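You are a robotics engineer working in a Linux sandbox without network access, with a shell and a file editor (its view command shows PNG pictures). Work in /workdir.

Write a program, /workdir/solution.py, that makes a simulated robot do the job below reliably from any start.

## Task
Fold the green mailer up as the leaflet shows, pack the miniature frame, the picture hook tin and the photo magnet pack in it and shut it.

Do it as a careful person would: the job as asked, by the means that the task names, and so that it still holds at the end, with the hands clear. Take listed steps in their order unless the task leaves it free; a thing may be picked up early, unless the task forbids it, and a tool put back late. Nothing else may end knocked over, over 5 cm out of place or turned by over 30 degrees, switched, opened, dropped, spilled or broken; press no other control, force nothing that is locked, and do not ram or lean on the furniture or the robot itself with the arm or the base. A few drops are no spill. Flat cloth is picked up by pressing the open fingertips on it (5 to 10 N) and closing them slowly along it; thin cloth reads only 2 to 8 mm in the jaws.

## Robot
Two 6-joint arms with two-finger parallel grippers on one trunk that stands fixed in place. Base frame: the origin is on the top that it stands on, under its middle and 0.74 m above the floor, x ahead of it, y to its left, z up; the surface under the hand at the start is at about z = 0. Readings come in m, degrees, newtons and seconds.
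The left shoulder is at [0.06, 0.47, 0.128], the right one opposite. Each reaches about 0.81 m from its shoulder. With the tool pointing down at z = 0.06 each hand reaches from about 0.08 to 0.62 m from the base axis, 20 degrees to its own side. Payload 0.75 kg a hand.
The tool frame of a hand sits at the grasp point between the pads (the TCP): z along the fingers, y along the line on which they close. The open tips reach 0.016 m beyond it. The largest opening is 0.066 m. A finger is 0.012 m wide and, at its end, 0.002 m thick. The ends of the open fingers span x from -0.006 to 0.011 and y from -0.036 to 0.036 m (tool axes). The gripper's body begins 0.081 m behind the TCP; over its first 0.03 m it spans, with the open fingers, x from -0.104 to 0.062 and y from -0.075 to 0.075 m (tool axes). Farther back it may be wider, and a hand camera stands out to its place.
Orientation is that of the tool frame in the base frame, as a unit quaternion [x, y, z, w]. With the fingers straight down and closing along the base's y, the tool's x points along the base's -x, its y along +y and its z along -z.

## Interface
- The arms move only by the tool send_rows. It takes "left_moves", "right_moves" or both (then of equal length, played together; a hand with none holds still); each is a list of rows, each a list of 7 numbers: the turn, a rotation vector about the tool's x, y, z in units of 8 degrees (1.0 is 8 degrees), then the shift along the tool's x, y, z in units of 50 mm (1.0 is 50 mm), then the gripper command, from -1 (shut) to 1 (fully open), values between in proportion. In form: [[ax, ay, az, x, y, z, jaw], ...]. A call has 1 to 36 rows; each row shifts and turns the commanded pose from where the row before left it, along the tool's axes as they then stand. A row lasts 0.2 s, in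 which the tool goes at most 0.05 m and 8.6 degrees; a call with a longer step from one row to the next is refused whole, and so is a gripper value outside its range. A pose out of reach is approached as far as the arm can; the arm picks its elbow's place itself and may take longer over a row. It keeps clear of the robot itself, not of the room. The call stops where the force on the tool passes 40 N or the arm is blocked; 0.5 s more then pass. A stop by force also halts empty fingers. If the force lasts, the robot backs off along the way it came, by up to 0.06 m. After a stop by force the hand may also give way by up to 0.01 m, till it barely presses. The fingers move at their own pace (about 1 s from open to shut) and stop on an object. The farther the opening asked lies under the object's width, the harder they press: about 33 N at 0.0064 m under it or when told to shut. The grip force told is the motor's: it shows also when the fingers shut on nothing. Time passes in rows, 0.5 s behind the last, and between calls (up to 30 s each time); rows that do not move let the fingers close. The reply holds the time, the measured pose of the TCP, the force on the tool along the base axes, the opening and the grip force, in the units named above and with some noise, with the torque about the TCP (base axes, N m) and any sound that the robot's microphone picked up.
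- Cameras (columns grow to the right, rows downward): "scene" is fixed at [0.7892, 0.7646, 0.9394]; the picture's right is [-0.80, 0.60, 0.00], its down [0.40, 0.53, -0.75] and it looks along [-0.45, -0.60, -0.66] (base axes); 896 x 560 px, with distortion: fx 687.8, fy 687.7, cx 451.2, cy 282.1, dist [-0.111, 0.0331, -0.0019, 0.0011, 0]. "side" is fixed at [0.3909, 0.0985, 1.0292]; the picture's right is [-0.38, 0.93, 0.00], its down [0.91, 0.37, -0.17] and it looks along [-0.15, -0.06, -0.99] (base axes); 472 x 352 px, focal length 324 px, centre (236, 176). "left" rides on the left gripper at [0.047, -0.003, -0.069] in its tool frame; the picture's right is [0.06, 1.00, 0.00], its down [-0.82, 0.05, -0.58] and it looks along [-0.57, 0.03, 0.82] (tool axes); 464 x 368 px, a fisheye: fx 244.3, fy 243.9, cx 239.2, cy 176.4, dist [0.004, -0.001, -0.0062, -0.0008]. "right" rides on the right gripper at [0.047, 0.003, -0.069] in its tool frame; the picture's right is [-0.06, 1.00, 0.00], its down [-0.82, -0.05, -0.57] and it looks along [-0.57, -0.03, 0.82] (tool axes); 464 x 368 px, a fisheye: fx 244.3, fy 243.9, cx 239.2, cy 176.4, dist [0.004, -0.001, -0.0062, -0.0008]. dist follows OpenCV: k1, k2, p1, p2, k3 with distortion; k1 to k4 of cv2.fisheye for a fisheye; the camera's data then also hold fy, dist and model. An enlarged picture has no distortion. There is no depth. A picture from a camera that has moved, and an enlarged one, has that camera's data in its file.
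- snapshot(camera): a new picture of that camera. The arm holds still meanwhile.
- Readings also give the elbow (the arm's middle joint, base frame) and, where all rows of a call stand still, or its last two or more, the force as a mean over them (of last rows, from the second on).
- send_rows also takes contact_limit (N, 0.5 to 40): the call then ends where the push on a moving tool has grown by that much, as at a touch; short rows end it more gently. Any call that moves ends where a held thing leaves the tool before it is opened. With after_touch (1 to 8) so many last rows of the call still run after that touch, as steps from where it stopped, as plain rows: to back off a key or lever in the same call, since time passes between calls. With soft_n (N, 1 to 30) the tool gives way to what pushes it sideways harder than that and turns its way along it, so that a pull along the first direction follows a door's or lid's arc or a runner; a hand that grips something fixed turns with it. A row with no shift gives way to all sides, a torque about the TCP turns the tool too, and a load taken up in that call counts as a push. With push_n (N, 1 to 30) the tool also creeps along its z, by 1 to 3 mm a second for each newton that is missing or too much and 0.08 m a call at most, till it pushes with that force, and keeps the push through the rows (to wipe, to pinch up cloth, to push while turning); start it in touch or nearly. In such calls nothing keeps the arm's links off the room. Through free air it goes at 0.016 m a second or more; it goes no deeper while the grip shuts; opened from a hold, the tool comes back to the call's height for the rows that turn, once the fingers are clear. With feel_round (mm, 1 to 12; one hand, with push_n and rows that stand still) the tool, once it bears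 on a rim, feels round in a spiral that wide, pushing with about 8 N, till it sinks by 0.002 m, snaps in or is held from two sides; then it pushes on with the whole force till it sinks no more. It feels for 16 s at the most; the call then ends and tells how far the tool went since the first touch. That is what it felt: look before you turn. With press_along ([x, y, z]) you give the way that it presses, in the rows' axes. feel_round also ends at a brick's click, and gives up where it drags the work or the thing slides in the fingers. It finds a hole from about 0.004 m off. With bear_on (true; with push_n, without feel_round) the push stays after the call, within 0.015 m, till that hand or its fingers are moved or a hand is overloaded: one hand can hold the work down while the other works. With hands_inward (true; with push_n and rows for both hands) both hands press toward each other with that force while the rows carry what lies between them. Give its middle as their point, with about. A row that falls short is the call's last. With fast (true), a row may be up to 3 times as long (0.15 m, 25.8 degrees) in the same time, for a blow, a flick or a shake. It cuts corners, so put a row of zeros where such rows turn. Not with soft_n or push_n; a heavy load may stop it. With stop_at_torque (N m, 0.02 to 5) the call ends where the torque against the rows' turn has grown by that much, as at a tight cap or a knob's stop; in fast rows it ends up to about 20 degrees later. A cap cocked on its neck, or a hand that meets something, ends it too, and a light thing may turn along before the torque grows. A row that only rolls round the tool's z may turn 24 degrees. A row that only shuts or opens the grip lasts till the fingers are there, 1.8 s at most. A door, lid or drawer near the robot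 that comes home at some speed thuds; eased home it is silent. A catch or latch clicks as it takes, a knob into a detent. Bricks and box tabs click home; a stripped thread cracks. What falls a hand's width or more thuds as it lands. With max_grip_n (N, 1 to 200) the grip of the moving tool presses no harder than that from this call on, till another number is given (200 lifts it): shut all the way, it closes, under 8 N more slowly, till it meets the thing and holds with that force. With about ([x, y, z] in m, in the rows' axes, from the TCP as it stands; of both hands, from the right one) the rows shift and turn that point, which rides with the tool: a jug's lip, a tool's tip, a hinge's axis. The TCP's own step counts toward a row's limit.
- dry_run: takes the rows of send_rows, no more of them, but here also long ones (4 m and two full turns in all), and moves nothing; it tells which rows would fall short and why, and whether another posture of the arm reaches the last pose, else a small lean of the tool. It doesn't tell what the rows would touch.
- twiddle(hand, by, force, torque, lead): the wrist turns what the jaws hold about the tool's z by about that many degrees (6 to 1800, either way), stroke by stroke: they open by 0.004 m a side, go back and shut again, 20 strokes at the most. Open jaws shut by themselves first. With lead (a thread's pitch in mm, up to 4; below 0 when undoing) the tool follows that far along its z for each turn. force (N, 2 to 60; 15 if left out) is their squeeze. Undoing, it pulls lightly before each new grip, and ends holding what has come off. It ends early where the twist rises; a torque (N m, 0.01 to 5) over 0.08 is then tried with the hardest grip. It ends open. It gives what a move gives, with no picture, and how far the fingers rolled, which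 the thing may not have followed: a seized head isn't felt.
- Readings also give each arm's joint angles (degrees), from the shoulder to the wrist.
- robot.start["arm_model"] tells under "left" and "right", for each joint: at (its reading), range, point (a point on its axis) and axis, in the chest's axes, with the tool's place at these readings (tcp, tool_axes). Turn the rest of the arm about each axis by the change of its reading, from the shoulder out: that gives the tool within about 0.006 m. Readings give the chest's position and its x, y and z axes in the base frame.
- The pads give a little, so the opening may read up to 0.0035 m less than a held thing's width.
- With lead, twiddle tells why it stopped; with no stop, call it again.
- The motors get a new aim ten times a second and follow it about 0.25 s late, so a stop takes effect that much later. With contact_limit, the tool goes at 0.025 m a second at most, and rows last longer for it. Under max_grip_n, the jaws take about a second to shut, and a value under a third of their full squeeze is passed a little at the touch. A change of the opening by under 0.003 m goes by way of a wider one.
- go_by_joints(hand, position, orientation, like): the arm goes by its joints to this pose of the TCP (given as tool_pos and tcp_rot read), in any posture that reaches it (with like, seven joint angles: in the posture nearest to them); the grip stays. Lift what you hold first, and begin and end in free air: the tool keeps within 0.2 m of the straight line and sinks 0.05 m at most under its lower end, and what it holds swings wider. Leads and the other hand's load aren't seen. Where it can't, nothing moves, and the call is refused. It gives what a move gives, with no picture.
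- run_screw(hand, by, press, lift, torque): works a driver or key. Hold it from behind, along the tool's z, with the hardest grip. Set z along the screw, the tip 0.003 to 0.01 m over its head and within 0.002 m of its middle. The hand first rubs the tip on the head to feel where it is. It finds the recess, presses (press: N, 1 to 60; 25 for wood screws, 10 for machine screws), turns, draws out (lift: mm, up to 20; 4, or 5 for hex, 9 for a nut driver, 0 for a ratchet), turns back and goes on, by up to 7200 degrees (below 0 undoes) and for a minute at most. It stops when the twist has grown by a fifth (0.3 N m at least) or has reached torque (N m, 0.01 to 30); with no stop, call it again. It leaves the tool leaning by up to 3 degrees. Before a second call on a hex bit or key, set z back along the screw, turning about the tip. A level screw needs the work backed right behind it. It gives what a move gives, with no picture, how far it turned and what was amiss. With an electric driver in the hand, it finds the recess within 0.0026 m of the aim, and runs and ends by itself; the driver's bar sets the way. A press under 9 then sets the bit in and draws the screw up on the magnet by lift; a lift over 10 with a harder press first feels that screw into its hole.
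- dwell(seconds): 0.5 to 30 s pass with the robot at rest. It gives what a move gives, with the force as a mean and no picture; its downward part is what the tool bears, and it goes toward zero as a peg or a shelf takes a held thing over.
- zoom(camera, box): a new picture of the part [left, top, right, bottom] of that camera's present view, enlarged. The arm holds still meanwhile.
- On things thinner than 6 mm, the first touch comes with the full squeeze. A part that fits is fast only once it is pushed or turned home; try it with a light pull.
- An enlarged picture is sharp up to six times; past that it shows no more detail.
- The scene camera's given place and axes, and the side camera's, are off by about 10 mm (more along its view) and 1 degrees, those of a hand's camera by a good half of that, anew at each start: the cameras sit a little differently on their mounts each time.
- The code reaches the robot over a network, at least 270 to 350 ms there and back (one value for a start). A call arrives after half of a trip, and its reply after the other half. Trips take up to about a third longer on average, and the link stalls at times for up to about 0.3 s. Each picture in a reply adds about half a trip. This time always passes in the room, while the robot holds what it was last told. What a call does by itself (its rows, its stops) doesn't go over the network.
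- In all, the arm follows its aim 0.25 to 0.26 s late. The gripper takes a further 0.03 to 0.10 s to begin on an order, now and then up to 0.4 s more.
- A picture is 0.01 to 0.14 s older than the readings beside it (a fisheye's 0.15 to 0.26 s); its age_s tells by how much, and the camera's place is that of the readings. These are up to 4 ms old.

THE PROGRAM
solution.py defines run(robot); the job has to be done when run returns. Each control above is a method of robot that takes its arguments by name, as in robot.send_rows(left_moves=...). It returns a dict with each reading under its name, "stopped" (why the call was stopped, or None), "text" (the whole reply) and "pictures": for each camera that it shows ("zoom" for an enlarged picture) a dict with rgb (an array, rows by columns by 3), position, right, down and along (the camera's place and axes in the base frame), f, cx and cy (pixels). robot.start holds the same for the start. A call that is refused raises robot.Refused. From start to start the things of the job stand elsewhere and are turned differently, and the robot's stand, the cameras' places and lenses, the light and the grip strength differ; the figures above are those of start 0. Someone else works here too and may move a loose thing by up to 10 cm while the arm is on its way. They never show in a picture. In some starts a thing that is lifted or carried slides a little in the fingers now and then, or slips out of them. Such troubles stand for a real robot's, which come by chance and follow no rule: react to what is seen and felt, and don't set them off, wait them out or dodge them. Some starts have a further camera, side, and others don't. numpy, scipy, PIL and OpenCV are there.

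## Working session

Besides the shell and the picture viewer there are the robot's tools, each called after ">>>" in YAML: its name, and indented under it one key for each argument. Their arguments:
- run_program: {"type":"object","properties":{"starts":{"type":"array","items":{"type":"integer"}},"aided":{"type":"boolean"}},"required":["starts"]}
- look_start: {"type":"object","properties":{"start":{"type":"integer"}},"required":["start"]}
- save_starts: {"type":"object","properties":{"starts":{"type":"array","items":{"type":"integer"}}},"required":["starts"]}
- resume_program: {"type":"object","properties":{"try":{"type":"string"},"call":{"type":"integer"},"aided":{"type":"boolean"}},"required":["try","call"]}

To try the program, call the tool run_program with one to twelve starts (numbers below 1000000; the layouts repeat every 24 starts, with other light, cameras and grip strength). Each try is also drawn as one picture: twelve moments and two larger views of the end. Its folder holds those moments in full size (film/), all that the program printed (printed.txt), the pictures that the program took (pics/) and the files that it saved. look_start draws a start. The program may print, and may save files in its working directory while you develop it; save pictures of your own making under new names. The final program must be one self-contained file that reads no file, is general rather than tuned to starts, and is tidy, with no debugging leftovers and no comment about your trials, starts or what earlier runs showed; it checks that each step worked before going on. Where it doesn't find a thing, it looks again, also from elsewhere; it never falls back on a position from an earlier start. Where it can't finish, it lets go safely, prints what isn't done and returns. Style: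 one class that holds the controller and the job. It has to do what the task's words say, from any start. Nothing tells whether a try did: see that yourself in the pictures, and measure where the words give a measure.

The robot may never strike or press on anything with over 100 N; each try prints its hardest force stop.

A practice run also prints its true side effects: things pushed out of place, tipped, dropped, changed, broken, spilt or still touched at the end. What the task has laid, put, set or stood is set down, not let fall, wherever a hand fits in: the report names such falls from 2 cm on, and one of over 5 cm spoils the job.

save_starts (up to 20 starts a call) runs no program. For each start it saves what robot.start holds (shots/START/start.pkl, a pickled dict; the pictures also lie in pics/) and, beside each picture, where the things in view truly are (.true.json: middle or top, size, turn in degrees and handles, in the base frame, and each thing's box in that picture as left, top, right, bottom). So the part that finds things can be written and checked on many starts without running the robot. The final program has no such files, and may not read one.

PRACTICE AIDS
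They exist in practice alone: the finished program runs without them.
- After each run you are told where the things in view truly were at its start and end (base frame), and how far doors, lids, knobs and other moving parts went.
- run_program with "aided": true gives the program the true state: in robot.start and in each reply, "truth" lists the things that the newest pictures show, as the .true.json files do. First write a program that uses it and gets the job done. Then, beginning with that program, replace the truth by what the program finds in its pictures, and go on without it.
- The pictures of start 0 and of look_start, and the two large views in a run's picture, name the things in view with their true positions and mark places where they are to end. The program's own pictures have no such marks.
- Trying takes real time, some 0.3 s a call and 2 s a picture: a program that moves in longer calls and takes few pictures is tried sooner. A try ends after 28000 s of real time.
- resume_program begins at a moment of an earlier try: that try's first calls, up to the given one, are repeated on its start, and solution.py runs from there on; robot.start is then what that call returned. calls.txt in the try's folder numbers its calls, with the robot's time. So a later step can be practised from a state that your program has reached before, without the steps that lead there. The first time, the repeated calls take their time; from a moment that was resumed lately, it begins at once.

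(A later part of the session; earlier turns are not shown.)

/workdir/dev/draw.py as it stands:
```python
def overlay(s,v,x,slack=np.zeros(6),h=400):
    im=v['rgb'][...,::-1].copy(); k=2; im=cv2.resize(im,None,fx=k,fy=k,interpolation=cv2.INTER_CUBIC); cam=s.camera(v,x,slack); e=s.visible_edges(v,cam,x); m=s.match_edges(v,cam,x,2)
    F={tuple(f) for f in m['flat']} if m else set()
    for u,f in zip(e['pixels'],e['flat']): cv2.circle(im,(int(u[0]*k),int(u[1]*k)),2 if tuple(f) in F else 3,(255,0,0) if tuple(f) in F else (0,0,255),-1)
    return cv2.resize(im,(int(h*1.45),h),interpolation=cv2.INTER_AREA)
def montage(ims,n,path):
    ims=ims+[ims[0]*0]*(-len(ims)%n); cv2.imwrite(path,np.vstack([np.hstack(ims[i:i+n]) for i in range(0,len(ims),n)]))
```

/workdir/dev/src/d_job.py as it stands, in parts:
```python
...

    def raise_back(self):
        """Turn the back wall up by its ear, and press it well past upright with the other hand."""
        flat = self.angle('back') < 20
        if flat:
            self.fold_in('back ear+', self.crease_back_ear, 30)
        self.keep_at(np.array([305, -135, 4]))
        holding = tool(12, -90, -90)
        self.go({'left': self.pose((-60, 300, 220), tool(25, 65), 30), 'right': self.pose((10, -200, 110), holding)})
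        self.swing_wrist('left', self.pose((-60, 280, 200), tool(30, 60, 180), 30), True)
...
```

```bash
cd /workdir; for d in runs/07[1-2]_*; do echo "## $d"; awk '/^== 2/{f=1} /^== 3/{f=0} f' $d/log.txt | grep -E "creep|raise_back" | tail -n 9 | grep -v "B=128" | cut -c1-190 | sed 's/raise_back/rb/' | awk 'NR<=4 || /^L/'; done | head -80
```

```text
## runs/071_start10
 m149 creep:1091 R[-1,9,31] e[0,-1,2] F[-2,-1,23] w0 B=155 be+=-51 be-=-51
 m151 creep:1091 R[-1,9,30] e[-1,-1,3] F[-2,-2,24] w0 be+=-53 be-=-56
 m153 creep:1091 R[-1,9,29] e[-1,-1,4] F[0,-1,27] w0 B=156 be-=-58
 m161 rb:1144 L[-22,103,30] e[1,1,-2] F[5,-8,0] w2 | R[-3,9,35] e[0,-1,2] F[3,4,4] w0 B=149 be+=-37 be-=-44 box[311,-127,6]
L169 rb:1155 slr 582/21/59 err [ 1.3 -0.5 -0.7] slack [0.9, 1.8] B:96(96?) lid:1(0) be+:-22(-23?) be-:-34(-35) 
## runs/071_start14
 m151 creep:1091 R[-1,6,29] e[-2,-4,3] F[0,-1,25] w0 be+=-54 be-=-56
 m154 creep:1091 R[-1,7,29] e[-2,-3,4] F[-3,-5,24] w0 be+=-56 B=156 be-=-59
 m156 creep:1091 R[-1,7,28] e[-3,-3,4] F[-1,-2,29] w0 be-=-61 box[303,-131,5]
 m162 rb:1144 L[-24,101,29] e[0,0,-2] F[2,-7,0] w2 | R[-4,7,34] e[-1,-3,1] F[1,3,3] w0 be+=-38 B=150 be-=-45 box[304,-131,5]
L170 rb:1155 slr 535/24/113 err [4.3 1.6 0.7] slack [1.9, 1.9] B:96(96?) lid:-1(0) be+:-24(-23?) be-:-35(-36) 
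## runs/071_start16
 m149 creep:1091 R[-2,8,29] e[-1,-2,0] F[-3,-3,23] w0 be+=-53 be-=-54 B=155
 m151 creep:1091 R[-1,8,28] e[-2,-2,1] F[-6,-6,24] w0 be+=-55 be-=-58
 m153 creep:1091 R[-1,8,27] e[-2,-2,2] F[-6,-5,28] w0 be+=-56 be-=-61 B=157
 m161 rb:1144 L[-24,103,29] e[1,1,-3] F[5,-8,0] w2 | R[-3,8,34] e[0,-2,1] F[1,3,4] w0 be+=-37 be-=-45 B=150 box[314,-125,8]
L169 rb:1155 slr 671/26/64 err [-3.7 -4.2 -0.9] slack [1.1, 0.8] B:96(96?) lid:0(0) be+:-23(-24?) be-:-36(-37) 
## runs/071_start2
 m150 creep:1091 R[-1,7,29] e[-1,-3,0] F[-1,-1,21] w0 be-=-55 B=156 be+=-55
 m152 creep:1091 R[-1,7,28] e[-1,-3,2] F[-2,-2,24] w0 be-=-60 be+=-57
 m154 creep:1091 R[-1,7,27] e[-2,-3,3] F[1,-1,27] w0 be-=-62 B=158 be+=-58
 m156 rb:1144 L[-25,102,29] e[1,1,-3] F[4,-6,-4] w3 | R[-5,8,34] e[-2,-2,1] F[0,2,3] w0 be-=-43 B=149 be+=-38 box[289,-124,8]
L164 rb:1155 slr 508/17/148 err [ 4.6 -3.4 -1. ] slack [1.5, 1.9] B:93(93?) lid:0(0) be+:-19(-20?) be-:-35(-36) 
## runs/071_start20
 m151 rb:1141 L[-16,98,26] e[3,-2,-2] F[-2,5,4] w18 | R[-1,8,35] e[1,-2,3] F[-5,-3,22] w0 be-=-30 B=150
 m153 creep:1091 R[0,7,31] e[0,-3,2] F[-2,-3,22] w0 be+=-50 be-=-50 B=154
 m155 creep:1091 R[0,7,29] e[0,-3,3] F[-1,-2,28] w0 be+=-52 be-=-55
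 m164 rb:1144 L[-19,102,29] e[3,0,-2] F[4,-10,0] w2 | R[-3,9,35] e[0,-1,2] F[3,6,5] w0 be+=-36 be-=-44 B=149 box[309,-127,7]
L172 rb:1155 slr 423/16/99 err [-0.  -2.2  0. ] slack [1.3, 1.9] B:95(96?) lid:2(0) be+:-19(-22?) be-:-32(-34) 
## runs/071_start4
 m172 rb:1141 L[-20,100,28] e[-1,0,0] F[-3,5,4] w18 | R[-3,9,34] e[0,-1,2] F[-5,-2,21] w0 be-=-31 B=150
 m174 creep:1091 R[-1,8,29] e[-1,-2,0] F[-3,-2,23] w0 be-=-54 be+=-54 B=156
 m176 creep:1091 R[-1,8,28] e[-1,-2,2] F[-3,-2,26] w0 be-=-59 be+=-56
 m185 rb:1144 L[-21,104,31] e[2,2,-1] F[5,-10,0] w2 | R[-2,9,34] e[1,-1,0] F[0,2,7] w0 be-=-46 be+=-38 B=150 box[312,-130,9]
L193 rb:1155 slr 667/24/106 err [-4.9 -0.5 -0.4] slack [1.9, 1.6] B:97(97?) lid:0(0) be+:-23(-24?) be-:-35(-36) 
## runs/072_start1
 m150 creep:1098 R[-2,7,30] e[-2,-3,1] F[-2,0,23] w0.0 B=155 be+=-52 be-=-53
 m152 creep:1098 R[-2,8,29] e[-2,-2,2] F[-1,-2,25] w0.0 be+=-54 be-=-57
 m155 creep:1098 R[-2,8,28] e[-3,-2,3] F[-2,-3,26] w0.0 B=157 be+=-56 be-=-60
 m162 rb:1151 L[-23,103,30] e[2,1,-1] F[5,-8,0] w2.1 | R[-5,8,35] e[-1,-2,1] F[0,5,5] w0.0 B=150 be+=-38 be-=-45
L170 rb:1162 slr 648/25/84 err [ 2.9 -7.4 -1. ] slack [1.7, 1.1] B:96(96?) lid:-1(0) be+:-23(-23?) be-:-36(-36) 
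## runs/072_start11
 m153 creep:1098 R[-1,7,30] e[0,-3,1] F[0,0,20] w0.0 be+=-51 B=154 be-=-51
 m155 creep:1098 R[0,7,28] e[-1,-3,2] F[-1,-2,26] w0.0 be+=-54 B=156 be-=-56
 m157 creep:1098 R[0,7,28] e[-1,-3,3] F[-1,-1,28] w0.0 be-=-60
 m165 rb:1151 L[-22,102,31] e[1,1,-1] F[3,-8,0] w1.8 | R[-4,7,34] e[0,-3,1] F[3,3,3] w0.0 be+=-37 B=150 be-=-45 box[288,-128,7]
L173 rb:1162 slr 549/36/100 err [ 3.9 -2.4  0.7] slack [1.6, 0.3] B:96(97?) lid:0(0) be+:-22(-23?) be-:-35(-36) 
## runs/072_start14
 m149 creep:1098 R[-2,7,29] e[-2,-3,1] F[-2,-1,22] w0.0 be+=-52 B=155 be-=-52
 m151 creep:1098 R[-2,7,28] e[-2,-3,2] F[-2,-3,26] w0.0 be+=-54 be-=-57
 m159 creep:1098 R[-1,7,27] e[-2,-3,2] F[0,1,28] w0.0 be+=-59 B=158 be-=-64
 m161 rb:1151 L[-23,100,29] e[-1,0,-3] F[4,-7,0] w2.3 | R[-5,8,33] e[-2,-2,0] F[-3,-2,2] w0.0 be+=-38 B=150 be-=-46 box[295,-124,3]
L169 rb:1162 slr 543/20/104 err [4.7 1.  0.8] slack [1.9, 1.8] B:96(96?) lid:-1(0) be+:-23(-22?) be-:-35(-36) 
## runs/072_start20
 m143 rb:1148 L[-19,101,27] e[2,1,-1] F[-2,5,4] w17.9 | R[-3,9,35] e[0,-1,2] F[-2,1,22] w0.0 be-=-29 B=150
 m145 creep:1098 R[-3,8,30] e[-2,-2,1] F[0,1,22] w0.0 be+=-50 be-=-50 B=154
 m147 creep:1098 R[-2,8,29] e[-3,-2,2] F[-2,-3,26] w0.0 be+=-52 be-=-54
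 m156 rb:1151 L[-21,102,29] e[2,1,-2] F[4,-10,-1] w1.9 | R[-5,8,34] e[-2,-2,1] F[1,5,7] w0.0 be+=-37 be-=-44 B=150 box[307,-124,8]
L164 rb:1162 slr 430/16/102 err [-0.3 -1.9 -0.2] slack [1.4, 1.8] B:95(96?) lid:1(0) be+:-16(-18?) be-:-32(-34) 
## runs/072_start6
 m195 creep:1098 R[-2,6,29] e[-2,-4,0] F[1,0,21] w0.6 be+=-53 be-=-52 B=155
 m197 creep:1098 R[-2,6,28] e[-3,-4,2] F[-2,-1,24] w0.6 be+=-55 be-=-57
 m199 creep:1098 R[-2,6,27] e[-3,-4,2] F[-3,-4,28] w0.6 be+=-57 be-=-60 B=157
 m205 rb:1151 L[-19,102,31] e[4,2,-1] F[5,-9,-1] w1.9 | R[-5,7,34] e[-2,-3,0] F[2,4,2] w0.3 be+=-37 be-=-44 B=149 box[311,-129,8]
L213 rb:1162 slr 453/23/140 err [ 0.9 -2.1 -0.1] slack [2.1, 1.6] B:97(96?) lid:-2(0) be+:-22(-21?) be-:-35(-36) 
## runs/072_start8
 m143 rb:1148 L[-19,99,29] e[-1,-1,0] F[-3,6,3] w17.9 | R[-1,9,35] e[2,-1,3] F[-3,-2,21] w0.0 be-=-28 B=150
 m145 creep:1098 R[0,8,30] e[0,-2,2] F[-2,-2,22] w0.0 be-=-51 be+=-51 B=155
 m147 creep:1098 R[0,8,29] e[0,-2,3] F[0,0,26] w0.0 be-=-57 be+=-54
 m156 rb:1151 L[-21,102,31] e[0,0,-1] F[5,-6,0] w1.9 | R[-2,9,34] e[1,-1,1] F[1,3,5] w0.0 be-=-44 be+=-37 B=150 box[302,-125,6]
L164 rb:1162 slr 530/24/83 err [ 0.7 -0.8 -0.6] slack [1.3, 1.5] B:96(96?) lid:-1(0) be+:-25(-19?) be-:-34(-35) 
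```

```bash
cd /workdir; for d in runs/072_start8 runs/073_start16 runs/072_start20 runs/072_start11 runs/072_start1 ; do echo "## $d"; awk '/^== 13/{f=1} f' $d/log.txt | grep -v -E "park|rise|clear_hands|swing|clamp|let_go|carry" | cut -c1-210 | head -52 | awk '/lead_tuck|^L|STOP|TROU|FAIL|DONE|lid=|tuck=/'; done
```

```text
## runs/072_start8
L520 free_box:1385 slr 254/14/90 err [-0.6  1.9 -0.6] slack [0.9, 0.1]  
L525 shut:1584 slr 289/35/121 err [ 1.5  1.5 -0.9] slack [0.5, 0.1]  
L530 shut:1587 slr 217/21/160 err [ 1.2  1.5 -0.6] slack [1.0, 0.1] lid:-2(-0) tuck:54(51?) 
 m531 lead_tuck_in:1570 R[-76,-36,254] e[-1,-1,-9] F[-2,-8,-4] w66.1 
 m532 lead_tuck_in:1571 R[-70,-23,226] e[-1,-1,-1] F[-1,1,3] w66.1 
 m533 lead_tuck_in:1576 R[22,-13,130] e[5,2,10] F[-1,-2,4] w63.5 i-=96 B=91 lid=41 tuck=93 box[274,16,2]
 m534 lead_tuck_in:1576 R[22,-16,111] e[10,1,9] F[-1,-4,2] w53.2 lid=52 tuck=109 box[271,16,2]
  STOP lead_tuck_in:1576 stopped in row 1 (right hand): the held thing left the tool; the commanded pose is now the measured one
 m535 lead_tuck_in:1576 R[23,-16,112] e[0,0,0] F[-4,-6,-1] w53.2 
 m536 shut:1597 R[39,-14,82] e[-1,1,10] F[-1,-4,26] w66.1 lid=87 tuck=36 box[272,17,2]
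 m537 shut:1600 R[38,-15,89] e[0,0,0] F[3,4,-2] w66.1 lid=81 tuck=49
L544 shut:1605 slr 296/31/80 err [ 0.2  0.  -0.4] slack [1.1, 1.2] lid:49(51) tuck:51(52) 
TROUBLE RuntimeError('the lid did not stay shut') ['shut:1608']
L555 attempt:1641 slr 243/9/71 err [-0.3  0.6 -0.8] slack [1.0, 0.1]  
L558 free_box:1385 slr 244/9/73 err [-0.2  0.7 -0.8] slack [1.0, 0.1]  
L562 shut:1584 sl 225/11/71 err [ 0.3  0.5 -0.9] slack [0.2]  
L566 shut:1587 sl 208/20/92 err [ 1.2  0.3 -1.1] slack [0.7] lid:51(51) tuck:51(52?) 
 m567 lead_tuck_in:1570 R[40,-38,176] e[-2,-3,-9] F[-4,-8,-2] w66.1 
 m568 lead_tuck_in:1571 R[45,-21,147] e[1,1,-1] F[1,1,3] w66.1 
 m569 lead_tuck_in:1576 R[29,-17,114] e[7,-2,2] F[9,11,1] w66.1 lid=56 tuck=83 box[271,16,1]
 m570 lead_tuck_in:1576 R[24,-17,110] e[13,-3,4] F[-2,-8,1] w54.0 lid=60 tuck=100 box[267,16,0]
 m571 lead_tuck_in:1576 R[29,-16,92] e[17,-4,6] F[-2,-8,2] w54.3 lid=73 tuck=92 box[263,17,-1]
 m572 shut:1597 R[42,-15,82] e[2,0,11] F[-2,-4,19] w65.7 lid=87 tuck=43 box[268,18,0]
 m573 shut:1600 R[41,-15,93] e[3,0,4] F[2,4,-2] w65.4 lid=78 tuck=49
 m574 shut:1601 R[38,-163,175] e[0,2,1] F[6,7,0] w65.4 | L[-89,142,124] e[0,2,-4] F[0,-6,-2] w0.0 lid=53 box[268,19,0]
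L580 shut:1605 slr 297/16/81 err [ 1.2 -0.1 -0.3] slack [1.1, 1.3] lid:52(53) tuck:49(50) 
TROUBLE RuntimeError('the lid did not stay shut') ['shut:1608']
L590 attempt:1641 sl 217/4/72 err [ 0.5  0.7 -0.8] slack [1.0]  
L592 free_box:1385 sl 218/4/75 err [ 0.4  0.9 -0.8] slack [1.0]  
L596 shut:1584 sl 228/10/84 err [ 1.2  0.7 -0.8] slack [0.3]  
L600 shut:1587 sl 206/22/91 err [ 1.3  1.5 -1. ] slack [0.5] lid:53(53) tuck:49(50?) 
 m601 lead_tuck_in:1570 R[44,-39,171] e[-2,-3,-11] F[-5,-8,-3] w65.4 
 m602 lead_tuck_in:1571 R[48,-22,144] e[2,0,-1] F[1,1,2] w65.4 
 m603 lead_tuck_in:1576 R[29,-18,117] e[6,-3,5] F[6,7,2] w65.7 lid=56 tuck=82 box[268,17,-1]
 m604 lead_tuck_in:1576 R[25,-17,107] e[15,-4,2] F[-1,-7,1] w53.6 lid=65 tuck=96 box[264,17,-3]
 m605 lead_tuck_in:1576 R[30,-17,91] e[18,-5,4] F[-2,-9,1] w54.3 lid=76 tuck=88 box[261,19,-3]
 m606 shut:1597 R[42,-15,82] e[2,0,11] F[-2,-3,20] w66.1 lid=87 tuck=44 box[266,19,-2]
 m607 shut:1600 R[41,-15,94] e[3,0,5] F[5,9,-1] w66.1 lid=78 tuck=49 box[267,19,-2]
 m608 shut:1601 R[39,-166,175] e[0,-1,0] F[5,6,1] w66.1 | L[-89,140,125] e[1,0,-3] F[2,-7,-1] w0.0 lid=54
## runs/073_start16
L518 free_box:1385 slr 401/18/115 err [-2.5 -2.9 -1. ] slack [0.5, 0.1]  
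 m520 shut:1583 L[-97,157,105] e[3,7,-5] F[-3,5,1] w0.0 tuck=56
L523 shut:1584 slr 452/36/141 err [-2.2 -2.8 -1. ] slack [0.8, 0.0]  
L528 shut:1587 slr 353/33/151 err [-2.1 -2.6 -0.7] slack [0.7, 0.0] lid:2(-1) tuck:55(56?) 
 m529 lead_tuck_in:1570 R[-68,-34,252] e[-1,2,-9] F[-1,-9,-4] w65.8 
 m530 lead_tuck_in:1571 R[-61,-23,224] e[-1,-1,-1] F[0,1,4] w65.8 
 m531 lead_tuck_in:1576 R[48,-21,135] e[30,-6,15] F[8,4,10] w66.1 B=89 lid=72 tuck=31 box[279,-7,-8] tilt13
 m532 lead_tuck_in:1576 R[52,-21,111] e[47,-12,13] F[6,-9,6] w57.7 lid=84 tuck=37 box[274,-7,-7] tilt17
 m533 lead_tuck_in:1576 R[56,-17,93] e[44,-11,14] F[4,-12,6] w56.8 lid=87 tuck=45 box[273,-6,-6] tilt14
 m534 shut:1597 R[44,-14,83] e[4,1,11] F[0,-2,14] w66.1 B=91 tuck=47 box[279,-5,-5]
 m535 shut:1599 R[44,-15,97] e[5,0,8] F[2,3,-3] w66.1 lid=76 tuck=53
 m536 shut:1599 R[40,-15,104] e[5,0,5] F[0,2,-4] w66.1 lid=69
 m539 shut:1599 R[44,-13,83] e[3,2,11] F[-1,0,16] w66.1 lid=87 tuck=49
 m540 shut:1599 R[43,-15,95] e[5,0,6] F[-2,0,-4] w66.1 lid=77 tuck=53 box[280,-5,-5]
 m541 shut:1599 R[39,-16,104] e[5,-1,5] F[0,1,-6] w66.1 lid=69
 m544 shut:1599 R[45,-14,83] e[4,1,11] F[1,1,18] w66.1 lid=87 tuck=46
 m545 shut:1599 R[43,-15,95] e[5,0,6] F[0,1,-4] w66.1 lid=77 tuck=53
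 m546 shut:1599 R[39,-15,103] e[4,0,3] F[1,0,-5] w66.1 lid=70
 m549 shut:1599 R[42,-13,83] e[2,2,11] F[1,1,18] w66.1 lid=87 tuck=47
 m551 shut:1599 R[42,-14,94] e[4,1,5] F[-1,0,-5] w66.1 lid=77 tuck=53
 m552 shut:1599 R[39,-15,104] e[5,0,4] F[0,0,-5] w66.1 lid=69
 m555 shut:1599 R[43,-13,83] e[2,2,11] F[1,0,16] w66.1 lid=87 tuck=48
 m556 shut:1600 R[42,-13,97] e[4,2,8] F[3,7,-1] w66.1 lid=75 tuck=53
L563 shut:1605 slr 398/16/112 err [-2.1 -2.9 -0.2] slack [0.5, 1.8] lid:54(54) tuck:52(53) 
TROUBLE RuntimeError('the lid did not stay shut') ['shut:1608']
L574 attempt:1641 slr 312/13/98 err [-2.1 -2.5 -0.4] slack [0.6, 0.1]  
L577 free_box:1385 slr 312/13/95 err [-2.2 -2.6 -0.4] slack [0.6, 0.1]  
L582 shut:1584 slr 340/20/109 err [-2.1 -2.2 -0.5] slack [0.5, 0.0]  
## runs/072_start20
L476 free_box:1385 slr 274/7/56 err [-0.8 -1.7 -0.2] slack [0.1, 0.8]  
L481 shut:1584 slr 299/12/88 err [-0.5 -1.  -0.4] slack [1.4, 0.8]  
L486 shut:1587 slr 247/19/126 err [-0.8 -0.8  0.2] slack [1.9, 0.8] lid:-1(0) tuck:61(57?) 
 m487 lead_tuck_in:1570 R[-61,-40,250] e[1,-4,-7] F[-3,-7,-4] w65.6 
 m488 lead_tuck_in:1571 R[-56,-23,217] e[0,-1,-3] F[1,1,4] w65.6 
 m489 lead_tuck_in:1576 R[22,-12,123] e[4,3,4] F[-4,-6,0] w63.4 B=91 lid=43 tuck=96
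 m490 lead_tuck_in:1576 R[21,-15,112] e[9,3,7] F[-4,-7,0] w53.0 lid=50 tuck=110 box[283,6,-1]
 m491 lead_tuck_in:1576 R[24,-15,91] e[8,2,7] F[-5,-6,1] w55.1 lid=63 tuck=114 box[283,7,-2]
 m492 shut:1597 R[41,-12,77] e[1,3,5] F[-2,-3,13] w66.0 F=87 lid=91 tuck=88 box[286,7,-1]
L500 shut:1605 slr 287/6/33 err [ 0.5  0.5 -0.5] slack [0.2, 0.6] lid:91(91) tuck:88(88) 
DONE {'i+': 96, 't+': 83, 'i-': 97, 'fe-': 90, 't-': 82, 'o+': 90, 'fe+': 90, 'o-': 90, 'be+': 90, 'be-': 90, 'F': 87, 'B': 91, 'w+': 91, 'lid': 91, 'w-': 91, 'tuck': 88} ['[-7,-1,11]', '[-11,0,27]', '[-7,-2,43
## runs/072_start11
L536 free_box:1385 slr 318/22/81 err [ 1.6 -1.1  1. ] slack [0.6, 0.1]  
L541 shut:1584 slr 364/33/101 err [ 1.5 -0.6  0.8] slack [1.5, 0.0]  
L546 shut:1587 slr 279/33/143 err [ 1.7 -0.3  0.6] slack [0.8, 0.1] lid:-2(0) tuck:53(54?) 
 m547 lead_tuck_in:1570 R[-76,-37,257] e[-1,-2,-7] F[-3,-6,-4] w65.9 
 m548 lead_tuck_in:1571 R[-66,-21,227] e[2,1,0] F[1,1,3] w65.9 
 m549 lead_tuck_in:1576 R[21,-14,128] e[4,1,8] F[-3,-5,1] w63.4 B=91 lid=39 tuck=96 box[279,14,0]
 m550 lead_tuck_in:1576 R[19,-16,111] e[6,0,9] F[-5,-7,1] w53.3 lid=50 tuck=113 box[275,15,0]
 m551 lead_tuck_in:1576 R[25,-16,91] e[7,0,9] F[-4,-5,2] w53.8 lid=64
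 m552 shut:1597 R[42,-17,76] e[1,-2,5] F[2,5,11] w65.8 F=89 lid=91 tuck=88 box[276,16,0]
L560 shut:1605 slr 395/19/55 err [ 1.7 -2.2  0.9] slack [0.4, 0.4] lid:82(91) tuck:84(88) 
DONE {'fe+': 90, 'F': 89, 'o+': 90, 'fe-': 90, 't+': 83, 'i+': 96, 'o-': 90, 'be+': 90, 'B': 91, 't-': 83, 'i-': 96, 'be-': 90, 'w-': 92, 'lid': 91, 'tuck': 88, 'w+': 92} ['[-9,1,11]', '[-12,1,27]', '[-10,2,43]
## runs/072_start1
L628 free_box:1385 sl 343/19/83 err [ 3.3 -4.5 -0.2] slack [0.2]  
L632 shut:1584 sl 360/38/112 err [ 3.7 -4.2 -0.5] slack [1.1]  
L636 shut:1587 sl 283/18/116 err [ 3.5 -3.9  0.3] slack [0.6] lid:-2(-1) tuck:52(50?) 
 m637 lead_tuck_in:1570 R[-75,-36,256] e[1,0,-9] F[-2,-7,-4] w66.1 
 m638 lead_tuck_in:1571 R[-70,-22,227] e[0,0,-1] F[1,0,3] w66.1 
 m639 lead_tuck_in:1576 R[22,-14,128] e[4,1,8] F[-6,-7,2] w63.3 B=91 lid=42 tuck=94 box[273,19,3]
 m640 lead_tuck_in:1576 R[22,-17,111] e[10,-1,9] F[-4,-6,2] w53.2 lid=54 tuck=107 box[270,19,2]
 m641 lead_tuck_in:1576 R[25,-15,91] e[10,-1,10] F[-6,-7,2] w57.0 lid=65 tuck=109 box[269,20,2]
 m642 shut:1597 R[41,-14,78] e[0,1,6] F[1,2,14] w66.1 F=85 lid=91 tuck=88 box[270,20,2]
L650 shut:1605 slr 445/23/61 err [ 3.6 -4.2 -0.2] slack [0.3, 1.0] lid:82(91) tuck:79(88) 
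TROUBLE RuntimeError('the lid did not stay shut') ['shut:1608']
L660 attempt:1641 sl 312/12/65 err [ 3.4 -3.7 -0.5] slack [0.1]  
L662 free_box:1385 sl 288/14/64 err [ 3.3 -3.7 -0.5] slack [0.1]  
L666 shut:1584 sl 319/22/79 err [ 3.5 -4.  -0.5] slack [0.7] tuck:80(88) 
L670 shut:1587 sl 307/21/51 err [ 3.5 -4.  -0.4] slack [0.6] lid:90(91) tuck:81(88?) 
L680 shut:1605 slr 496/11/68 err [ 3.  -4.3 -0.2] slack [0.2, 1.4] lid:89(91) tuck:81(88) 
DONE {'F': 85, 'o+': 90, 'fe+': 90, 't+': 83, 'B': 91, 'be+': 90, 'i+': 97, 'fe-': 90, 'o-': 90, 'be-': 90, 'lid': 91, 'i-': 96, 't-': 83, 'w-': 92, 'w+': 92, 'tuck': 88} ['[-11,4,11]', '[-10,4,27]', '[-10,5,43
```

```bash
cd /workdir; sed -n 1,400p runs/073_start16/log.txt | awk '/^== 13/{f=1} f' | head -22 | cut -c1-200; for d in runs/071_start{10,16,2,4,20}; do echo "## $d"; awk '/^== 13/{f=1} f' $d/log.txt | grep -E "lead_tuck|lid=|^L.*lid" | cut -c1-170 | head -9; done; ls runs/073_start16 runs/073_start16/film runs/073_start16/pics | head -60
```

```text
== 13 shutting the lid
L518 free_box:1385 slr 401/18/115 err [-2.5 -2.9 -1. ] slack [0.5, 0.1]  
 m520 shut:1583 L[-97,157,105] e[3,7,-5] F[-3,5,1] w0.0 tuck=56
L523 shut:1584 slr 452/36/141 err [-2.2 -2.8 -1. ] slack [0.8, 0.0]  
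 m524 shut:1585 L[-71,-5,57] e[1,0,-1] F[-2,6,2] w0.0 
 m525 shut:1586 L[-61,-11,59] e[-3,-1,1] F[-4,6,3] w0.0 box[283,-2,-6]
L528 shut:1587 slr 353/33/151 err [-2.1 -2.6 -0.7] slack [0.7, 0.0] lid:2(-1) tuck:55(56?) 
 m529 lead_tuck_in:1570 R[-68,-34,252] e[-1,2,-9] F[-1,-9,-4] w65.8 
 m530 lead_tuck_in:1571 R[-61,-23,224] e[-1,-1,-1] F[0,1,4] w65.8 
 m531 lead_tuck_in:1576 R[48,-21,135] e[30,-6,15] F[8,4,10] w66.1 B=89 lid=72 tuck=31 box[279,-7,-8] tilt13
 m532 lead_tuck_in:1576 R[52,-21,111] e[47,-12,13] F[6,-9,6] w57.7 lid=84 tuck=37 box[274,-7,-7] tilt17
 m533 lead_tuck_in:1576 R[56,-17,93] e[44,-11,14] F[4,-12,6] w56.8 lid=87 tuck=45 box[273,-6,-6] tilt14
 m534 shut:1597 R[44,-14,83] e[4,1,11] F[0,-2,14] w66.1 B=91 tuck=47 box[279,-5,-5]
PROBE pressed 915 lid 86.7 tuck 47.3
 m535 shut:1599 R[44,-15,97] e[5,0,8] F[2,3,-3] w66.1 lid=76 tuck=53
 m536 shut:1599 R[40,-15,104] e[5,0,5] F[0,2,-4] w66.1 lid=69
PROBE released 921 lid 69.1 tuck 52.9
PROBE waited 5 926 lid 66.8 tuck 53.0
PROBE waited 15 942 lid 63.7 tuck 53.0
 m539 shut:1599 R[44,-13,83] e[3,2,11] F[-1,0,16] w66.1 lid=87 tuck=49
PROBE pressed 944 lid 86.6 tuck 49.2
 m540 shut:1599 R[43,-15,95] e[5,0,6] F[-2,0,-4] w66.1 lid=77 tuck=53 box[280,-5,-5]
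## runs/071_start10
L494 shut:1547 slr 313/29/299 err [1.1 1.5 0.1] slack [0.6, 0.3] lid:-5(-1) tuck:52(47?) 
 m495 lead_tuck_in:1530 R[-74,-36,256] e[-1,-1,-8] F[-2,-8,-4] w66 
 m496 lead_tuck_in:1531 R[-65,-22,228] e[1,0,0] F[0,1,5] w66 
 m497 lead_tuck_in:1536 R[22,-13,126] e[4,2,6] F[-3,-4,1] w65 B=91 lid=44 tuck=92 box[278,8,1]
 m498 lead_tuck_in:1536 R[20,-17,111] e[8,0,7] F[-7,-9,1] w52 lid=53 tuck=109 box[275,7,1]
 m499 lead_tuck_in:1536 R[25,-15,91] e[9,0,8] F[-8,-10,2] w54 lid=65 tuck=111 box[275,8,1]
 m500 shut:1557 R[41,-13,77] e[1,2,6] F[-1,1,11] w66 F=85 lid=91 tuck=88 box[276,9,1]
L507 shut:1563 slr 508/14/90 err [ 0.7  1.8 -0.3] slack [1.1, 0.5] lid:90(91) tuck:82(88) 
## runs/071_start16
L528 shut:1547 slr 354/33/154 err [-2.7 -2.7 -0.5] slack [0.8, 0.0] lid:2(-1) tuck:55(56?) 
 m529 lead_tuck_in:1530 R[-68,-35,252] e[-1,1,-10] F[-2,-9,-5] w66 
 m530 lead_tuck_in:1531 R[-62,-21,224] e[-1,1,-1] F[0,2,5] w66 
 m531 lead_tuck_in:1536 R[18,-15,127] e[1,0,7] F[0,3,6] w63 B=91 lid=39 tuck=99 box[284,-2,-5]
 m532 lead_tuck_in:1536 R[19,-15,112] e[4,0,9] F[-2,-4,3] w53 lid=47 tuck=117 box[286,-2,-5]
 m533 lead_tuck_in:1536 R[25,-15,91] e[5,0,9] F[-5,-8,3] w54 lid=63 box[286,-1,-5]
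 m534 shut:1557 R[42,-17,77] e[1,-2,6] F[1,3,11] w66 F=89 lid=91 tuck=88 box[288,-2,-5]
 m537 park:891 L[-66,445,224] e[1,-5,4] F[-4,0,-4] w66 lid=79 tuck=99
L541 shut:1563 slr 456/18/99 err [-2.8 -3.1  0. ] slack [0.6, 0.8] lid:78(79) tuck:84(99) 
## runs/071_start2
L473 shut:1547 slr 262/54/358 err [ 5.2 -1.9 -0.9] slack [1.3, 0.3] lid:-0(-1) tuck:51(48?) 
 m474 lead_tuck_in:1530 R[-66,-36,253] e[3,0,-11] F[-2,-7,-4] w66 
 m475 lead_tuck_in:1531 R[-62,-23,227] e[1,-1,0] F[1,1,3] w66 
 m476 lead_tuck_in:1536 R[20,-15,126] e[2,0,6] F[-2,-5,3] w63 B=91 lid=41 tuck=97 box[273,9,0]
 m477 lead_tuck_in:1536 R[20,-15,111] e[6,0,7] F[-3,-5,3] w52 lid=51 tuck=113 box[270,9,0]
 m478 lead_tuck_in:1536 R[23,-14,92] e[6,1,9] F[-8,-8,2] w58 lid=61 box[270,11,-1]
 m479 shut:1557 R[40,-14,77] e[0,1,5] F[1,2,13] w66 F=88 lid=91 tuck=88 box[272,12,0]
L486 shut:1563 slr 289/16/101 err [ 6.3  0.4 -0.9] slack [0.4, 0.8] lid:91(91) tuck:84(88) 
## runs/071_start4
L542 shut:1547 slr 363/38/202 err [-5.7  1.9  0.1] slack [1.9, 0.4] lid:-1(-1) tuck:57(57?) 
 m543 lead_tuck_in:1530 R[-61,-36,250] e[1,-1,-10] F[-2,-8,-4] w66 
 m544 lead_tuck_in:1531 R[-54,-22,222] e[1,0,0] F[0,1,4] w66 
 m545 lead_tuck_in:1536 R[18,-12,130] e[0,3,10] F[-3,-2,4] w63 t-=82 B=91 lid=34 tuck=104 box[287,3,-1]
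 m546 lead_tuck_in:1536 R[18,-14,111] e[3,3,10] F[-6,-5,1] w53 lid=44 tuck=123 box[289,3,0]
 m547 lead_tuck_in:1536 R[24,-14,92] e[4,4,12] F[-4,-5,4] w53 lid=60 box[289,3,-1]
 m548 shut:1557 R[45,-12,83] e[4,3,11] F[-3,-6,14] w66 lid=86 tuck=49 box[295,5,0]
 m549 shut:1559 R[43,-163,176] e[2,2,4] F[6,6,1] w66 | L[-85,142,126] e[4,1,-2] F[1,-8,-1] w0 lid=47 box[295,3,0]
L555 shut:1563 slr 423/21/116 err [-6.5  0.5 -0.1] slack [0.2, 1.8] lid:46(47) tuck:61(62) 
## runs/071_start20
runs/073_start16:
calls.txt
film
film.png
log.txt
look0518.pkl
look0523.pkl
look0528.pkl
look0563.pkl
look0574.pkl
look0577.pkl
look0582.pkl
look0587.pkl
look0622.pkl
look0633.pkl
look0636.pkl
look0641.pkl
look0646.pkl
look0681.pkl
pics
printed.txt
shot0565.jpg
shot0624.jpg
shot0683.jpg
shot0690.jpg
solution.py

runs/073_start16/film:
00_0s.png
01_39s.png
02_96s.png
03_146s.png
04_232s.png
05_339s.png
06_523s.png
07_719s.png
08_890s.png
09_1056s.png
10_1302s.png
11_1488s.png

runs/073_start16/pics:
567_right.json
567_right.png
568_zoom.json
568_zoom.png
569_left.json
569_left.png
570_right.json
570_right.png
574_zoom.json
574_zoom.png
575_left.json
575_left.png
576_right.json
576_right.png
579_zoom.json
579_zoom.png
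580_left.json
580_left.png
```

```bash
cd /workdir; for d in runs/072_start{14,6,20}; do echo "## $d"; grep -B3 -A4 -m2 "STOP slide" $d/log.txt | cut -c1-200; done; grep -h STOP runs/07[12]_*/log.txt | awk '{print $2, $9,$10,$11,$12,$13}' | sort | uniq -c; grep -A3 -B3 "cannot reach" runs/072_start8/log.txt | cut -c1-180 | head -20; python3 dev/relook.py runs/072_start11/look0560.pkl | tail -3
```

```text
## runs/072_start14
 m72 slide:956 L[8,84,17] e[-2,2,1] F[1,-2,3] w0.0 | R[2,-112,18] e[2,-2,2] F[-1,1,3] w0.0 
 m73 slide:957 L[8,85,6] e[-2,3,0] F[0,0,17] w0.0 | R[3,-113,5] e[3,-3,-1] F[1,-8,26] w0.0 box[216,-96,-23]
L76 slide:959 slr 257/20/142 err [4.7 1.2 0.4] slack [1.0, 0.9]  
  STOP slide:969 stopped in row 7 (right hand): the force on the tool passed its limit at 40 N (the readings are from after the
 m77 slide:969 L[46,82,6] e[0,0,0] F[10,-8,2] w0.0 | R[88,-99,6] e[0,0,0] F[1,5,-1] w0.0 box[264,-114,-13]
L80 slide:959 slr 259/20/92 err [4.7 1.7 0.9] slack [0.8, 1.3]  
 m81 slide:969 L[22,69,6] e[-1,6,0] F[-8,12,14] w0.0 | R[89,-109,6] e[-6,1,0] F[-10,-4,12] w0.0 box[293,-129,1]
L84 slide:959 slr 287/19/99 err [4.5 1.2 0.3] slack [0.9, 1.6]  
## runs/072_start6
 m132 slide:956 L[10,87,13] e[0,5,-3] F[1,-2,3] w0.0 | R[2,-111,19] e[2,-1,3] F[1,1,4] w0.0 
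 m133 slide:957 L[10,88,4] e[0,6,-2] F[-7,15,15] w0.0 | R[-1,-113,5] e[-1,-3,-1] F[0,-3,20] w0.0 
L136 slide:959 slr 291/25/138 err [ 0.6 -1.3 -0.1] slack [1.4, 0.8]  
  STOP slide:969 stopped in row 2 (right hand): the force on the tool passed its limit at 40 N (the readings are from after the
 m137 slide:969 L[13,83,5] e[0,0,0] F[6,-12,3] w0.0 | R[2,-112,6] e[0,0,0] F[3,3,0] w0.0 box[281,-135,1]
L140 slide:959 slr 284/22/140 err [ 0.9 -1.3  0.1] slack [1.3, 0.9]  
 m141 slide:969 L[23,85,5] e[-9,1,0] F[-8,9,14] w0.0 | R[22,-110,6] e[-9,1,-1] F[-12,-4,17] w0.0 box[295,-133,4]
L144 slide:959 slr 290/29/145 err [ 0.2 -1.4 -0.1] slack [1.4, 1.1]  box[296,-133,4]
## runs/072_start20
      1 lead_tuck_in:1576 the held thing left the
      1 pack:1411 the held thing left the
      2 roll_side:1298 the force on the tool
      4 roll_side:1299 the force on the tool
      2 roll_side:1301 the force on the tool
      2 roll_side:1302 the force on the tool
      8 roll_side:1306 the force on the tool
      3 roll_side:1331 the force on the tool
      1 roll_side:1331 the held thing left the
      1 roll_side:1335 the held thing left the
      1 roll_side:1340 the force on the tool
      1 slide:962 the force on the tool
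      2 slide:969 the force on the tool
T339 left miniature frame [249. 314.  90.] 0.78 ('err', array([2., 2.]), np.float64(-2.0))
  TEXT left hand out of reach, approached as far as the arm can: row 18 (row 18: joint 6 at its end (1 is at the shoulder); short by 0.002 m and 5.
 m340 pack:1441 L[-30,302,60] e[0,0,0] F[-1,1,1] w66.1 
TROUBLE RuntimeError('the left arm cannot reach a pose') ['<lambda>:1658', 'pack:1442', 'move:780', 'check_reach:745']
 m342 clear_hands:1626 L[-30,302,60] e[0,0,0] F[-2,1,1] w66.1 
 m343 clear_hands:1626 R[-19,-460,219] e[0,0,0] F[3,1,0] w66.1 
 m344 clear_hands:1632 L[-45,311,135] e[-1,-1,-3] F[1,0,-4] w66.1 
072_start11/look0560.pkl shut:1605 slr 404/19/54 [ 1.7 -2.1  0.9] lid:82(91) tuck:84(88) 0.6s
```

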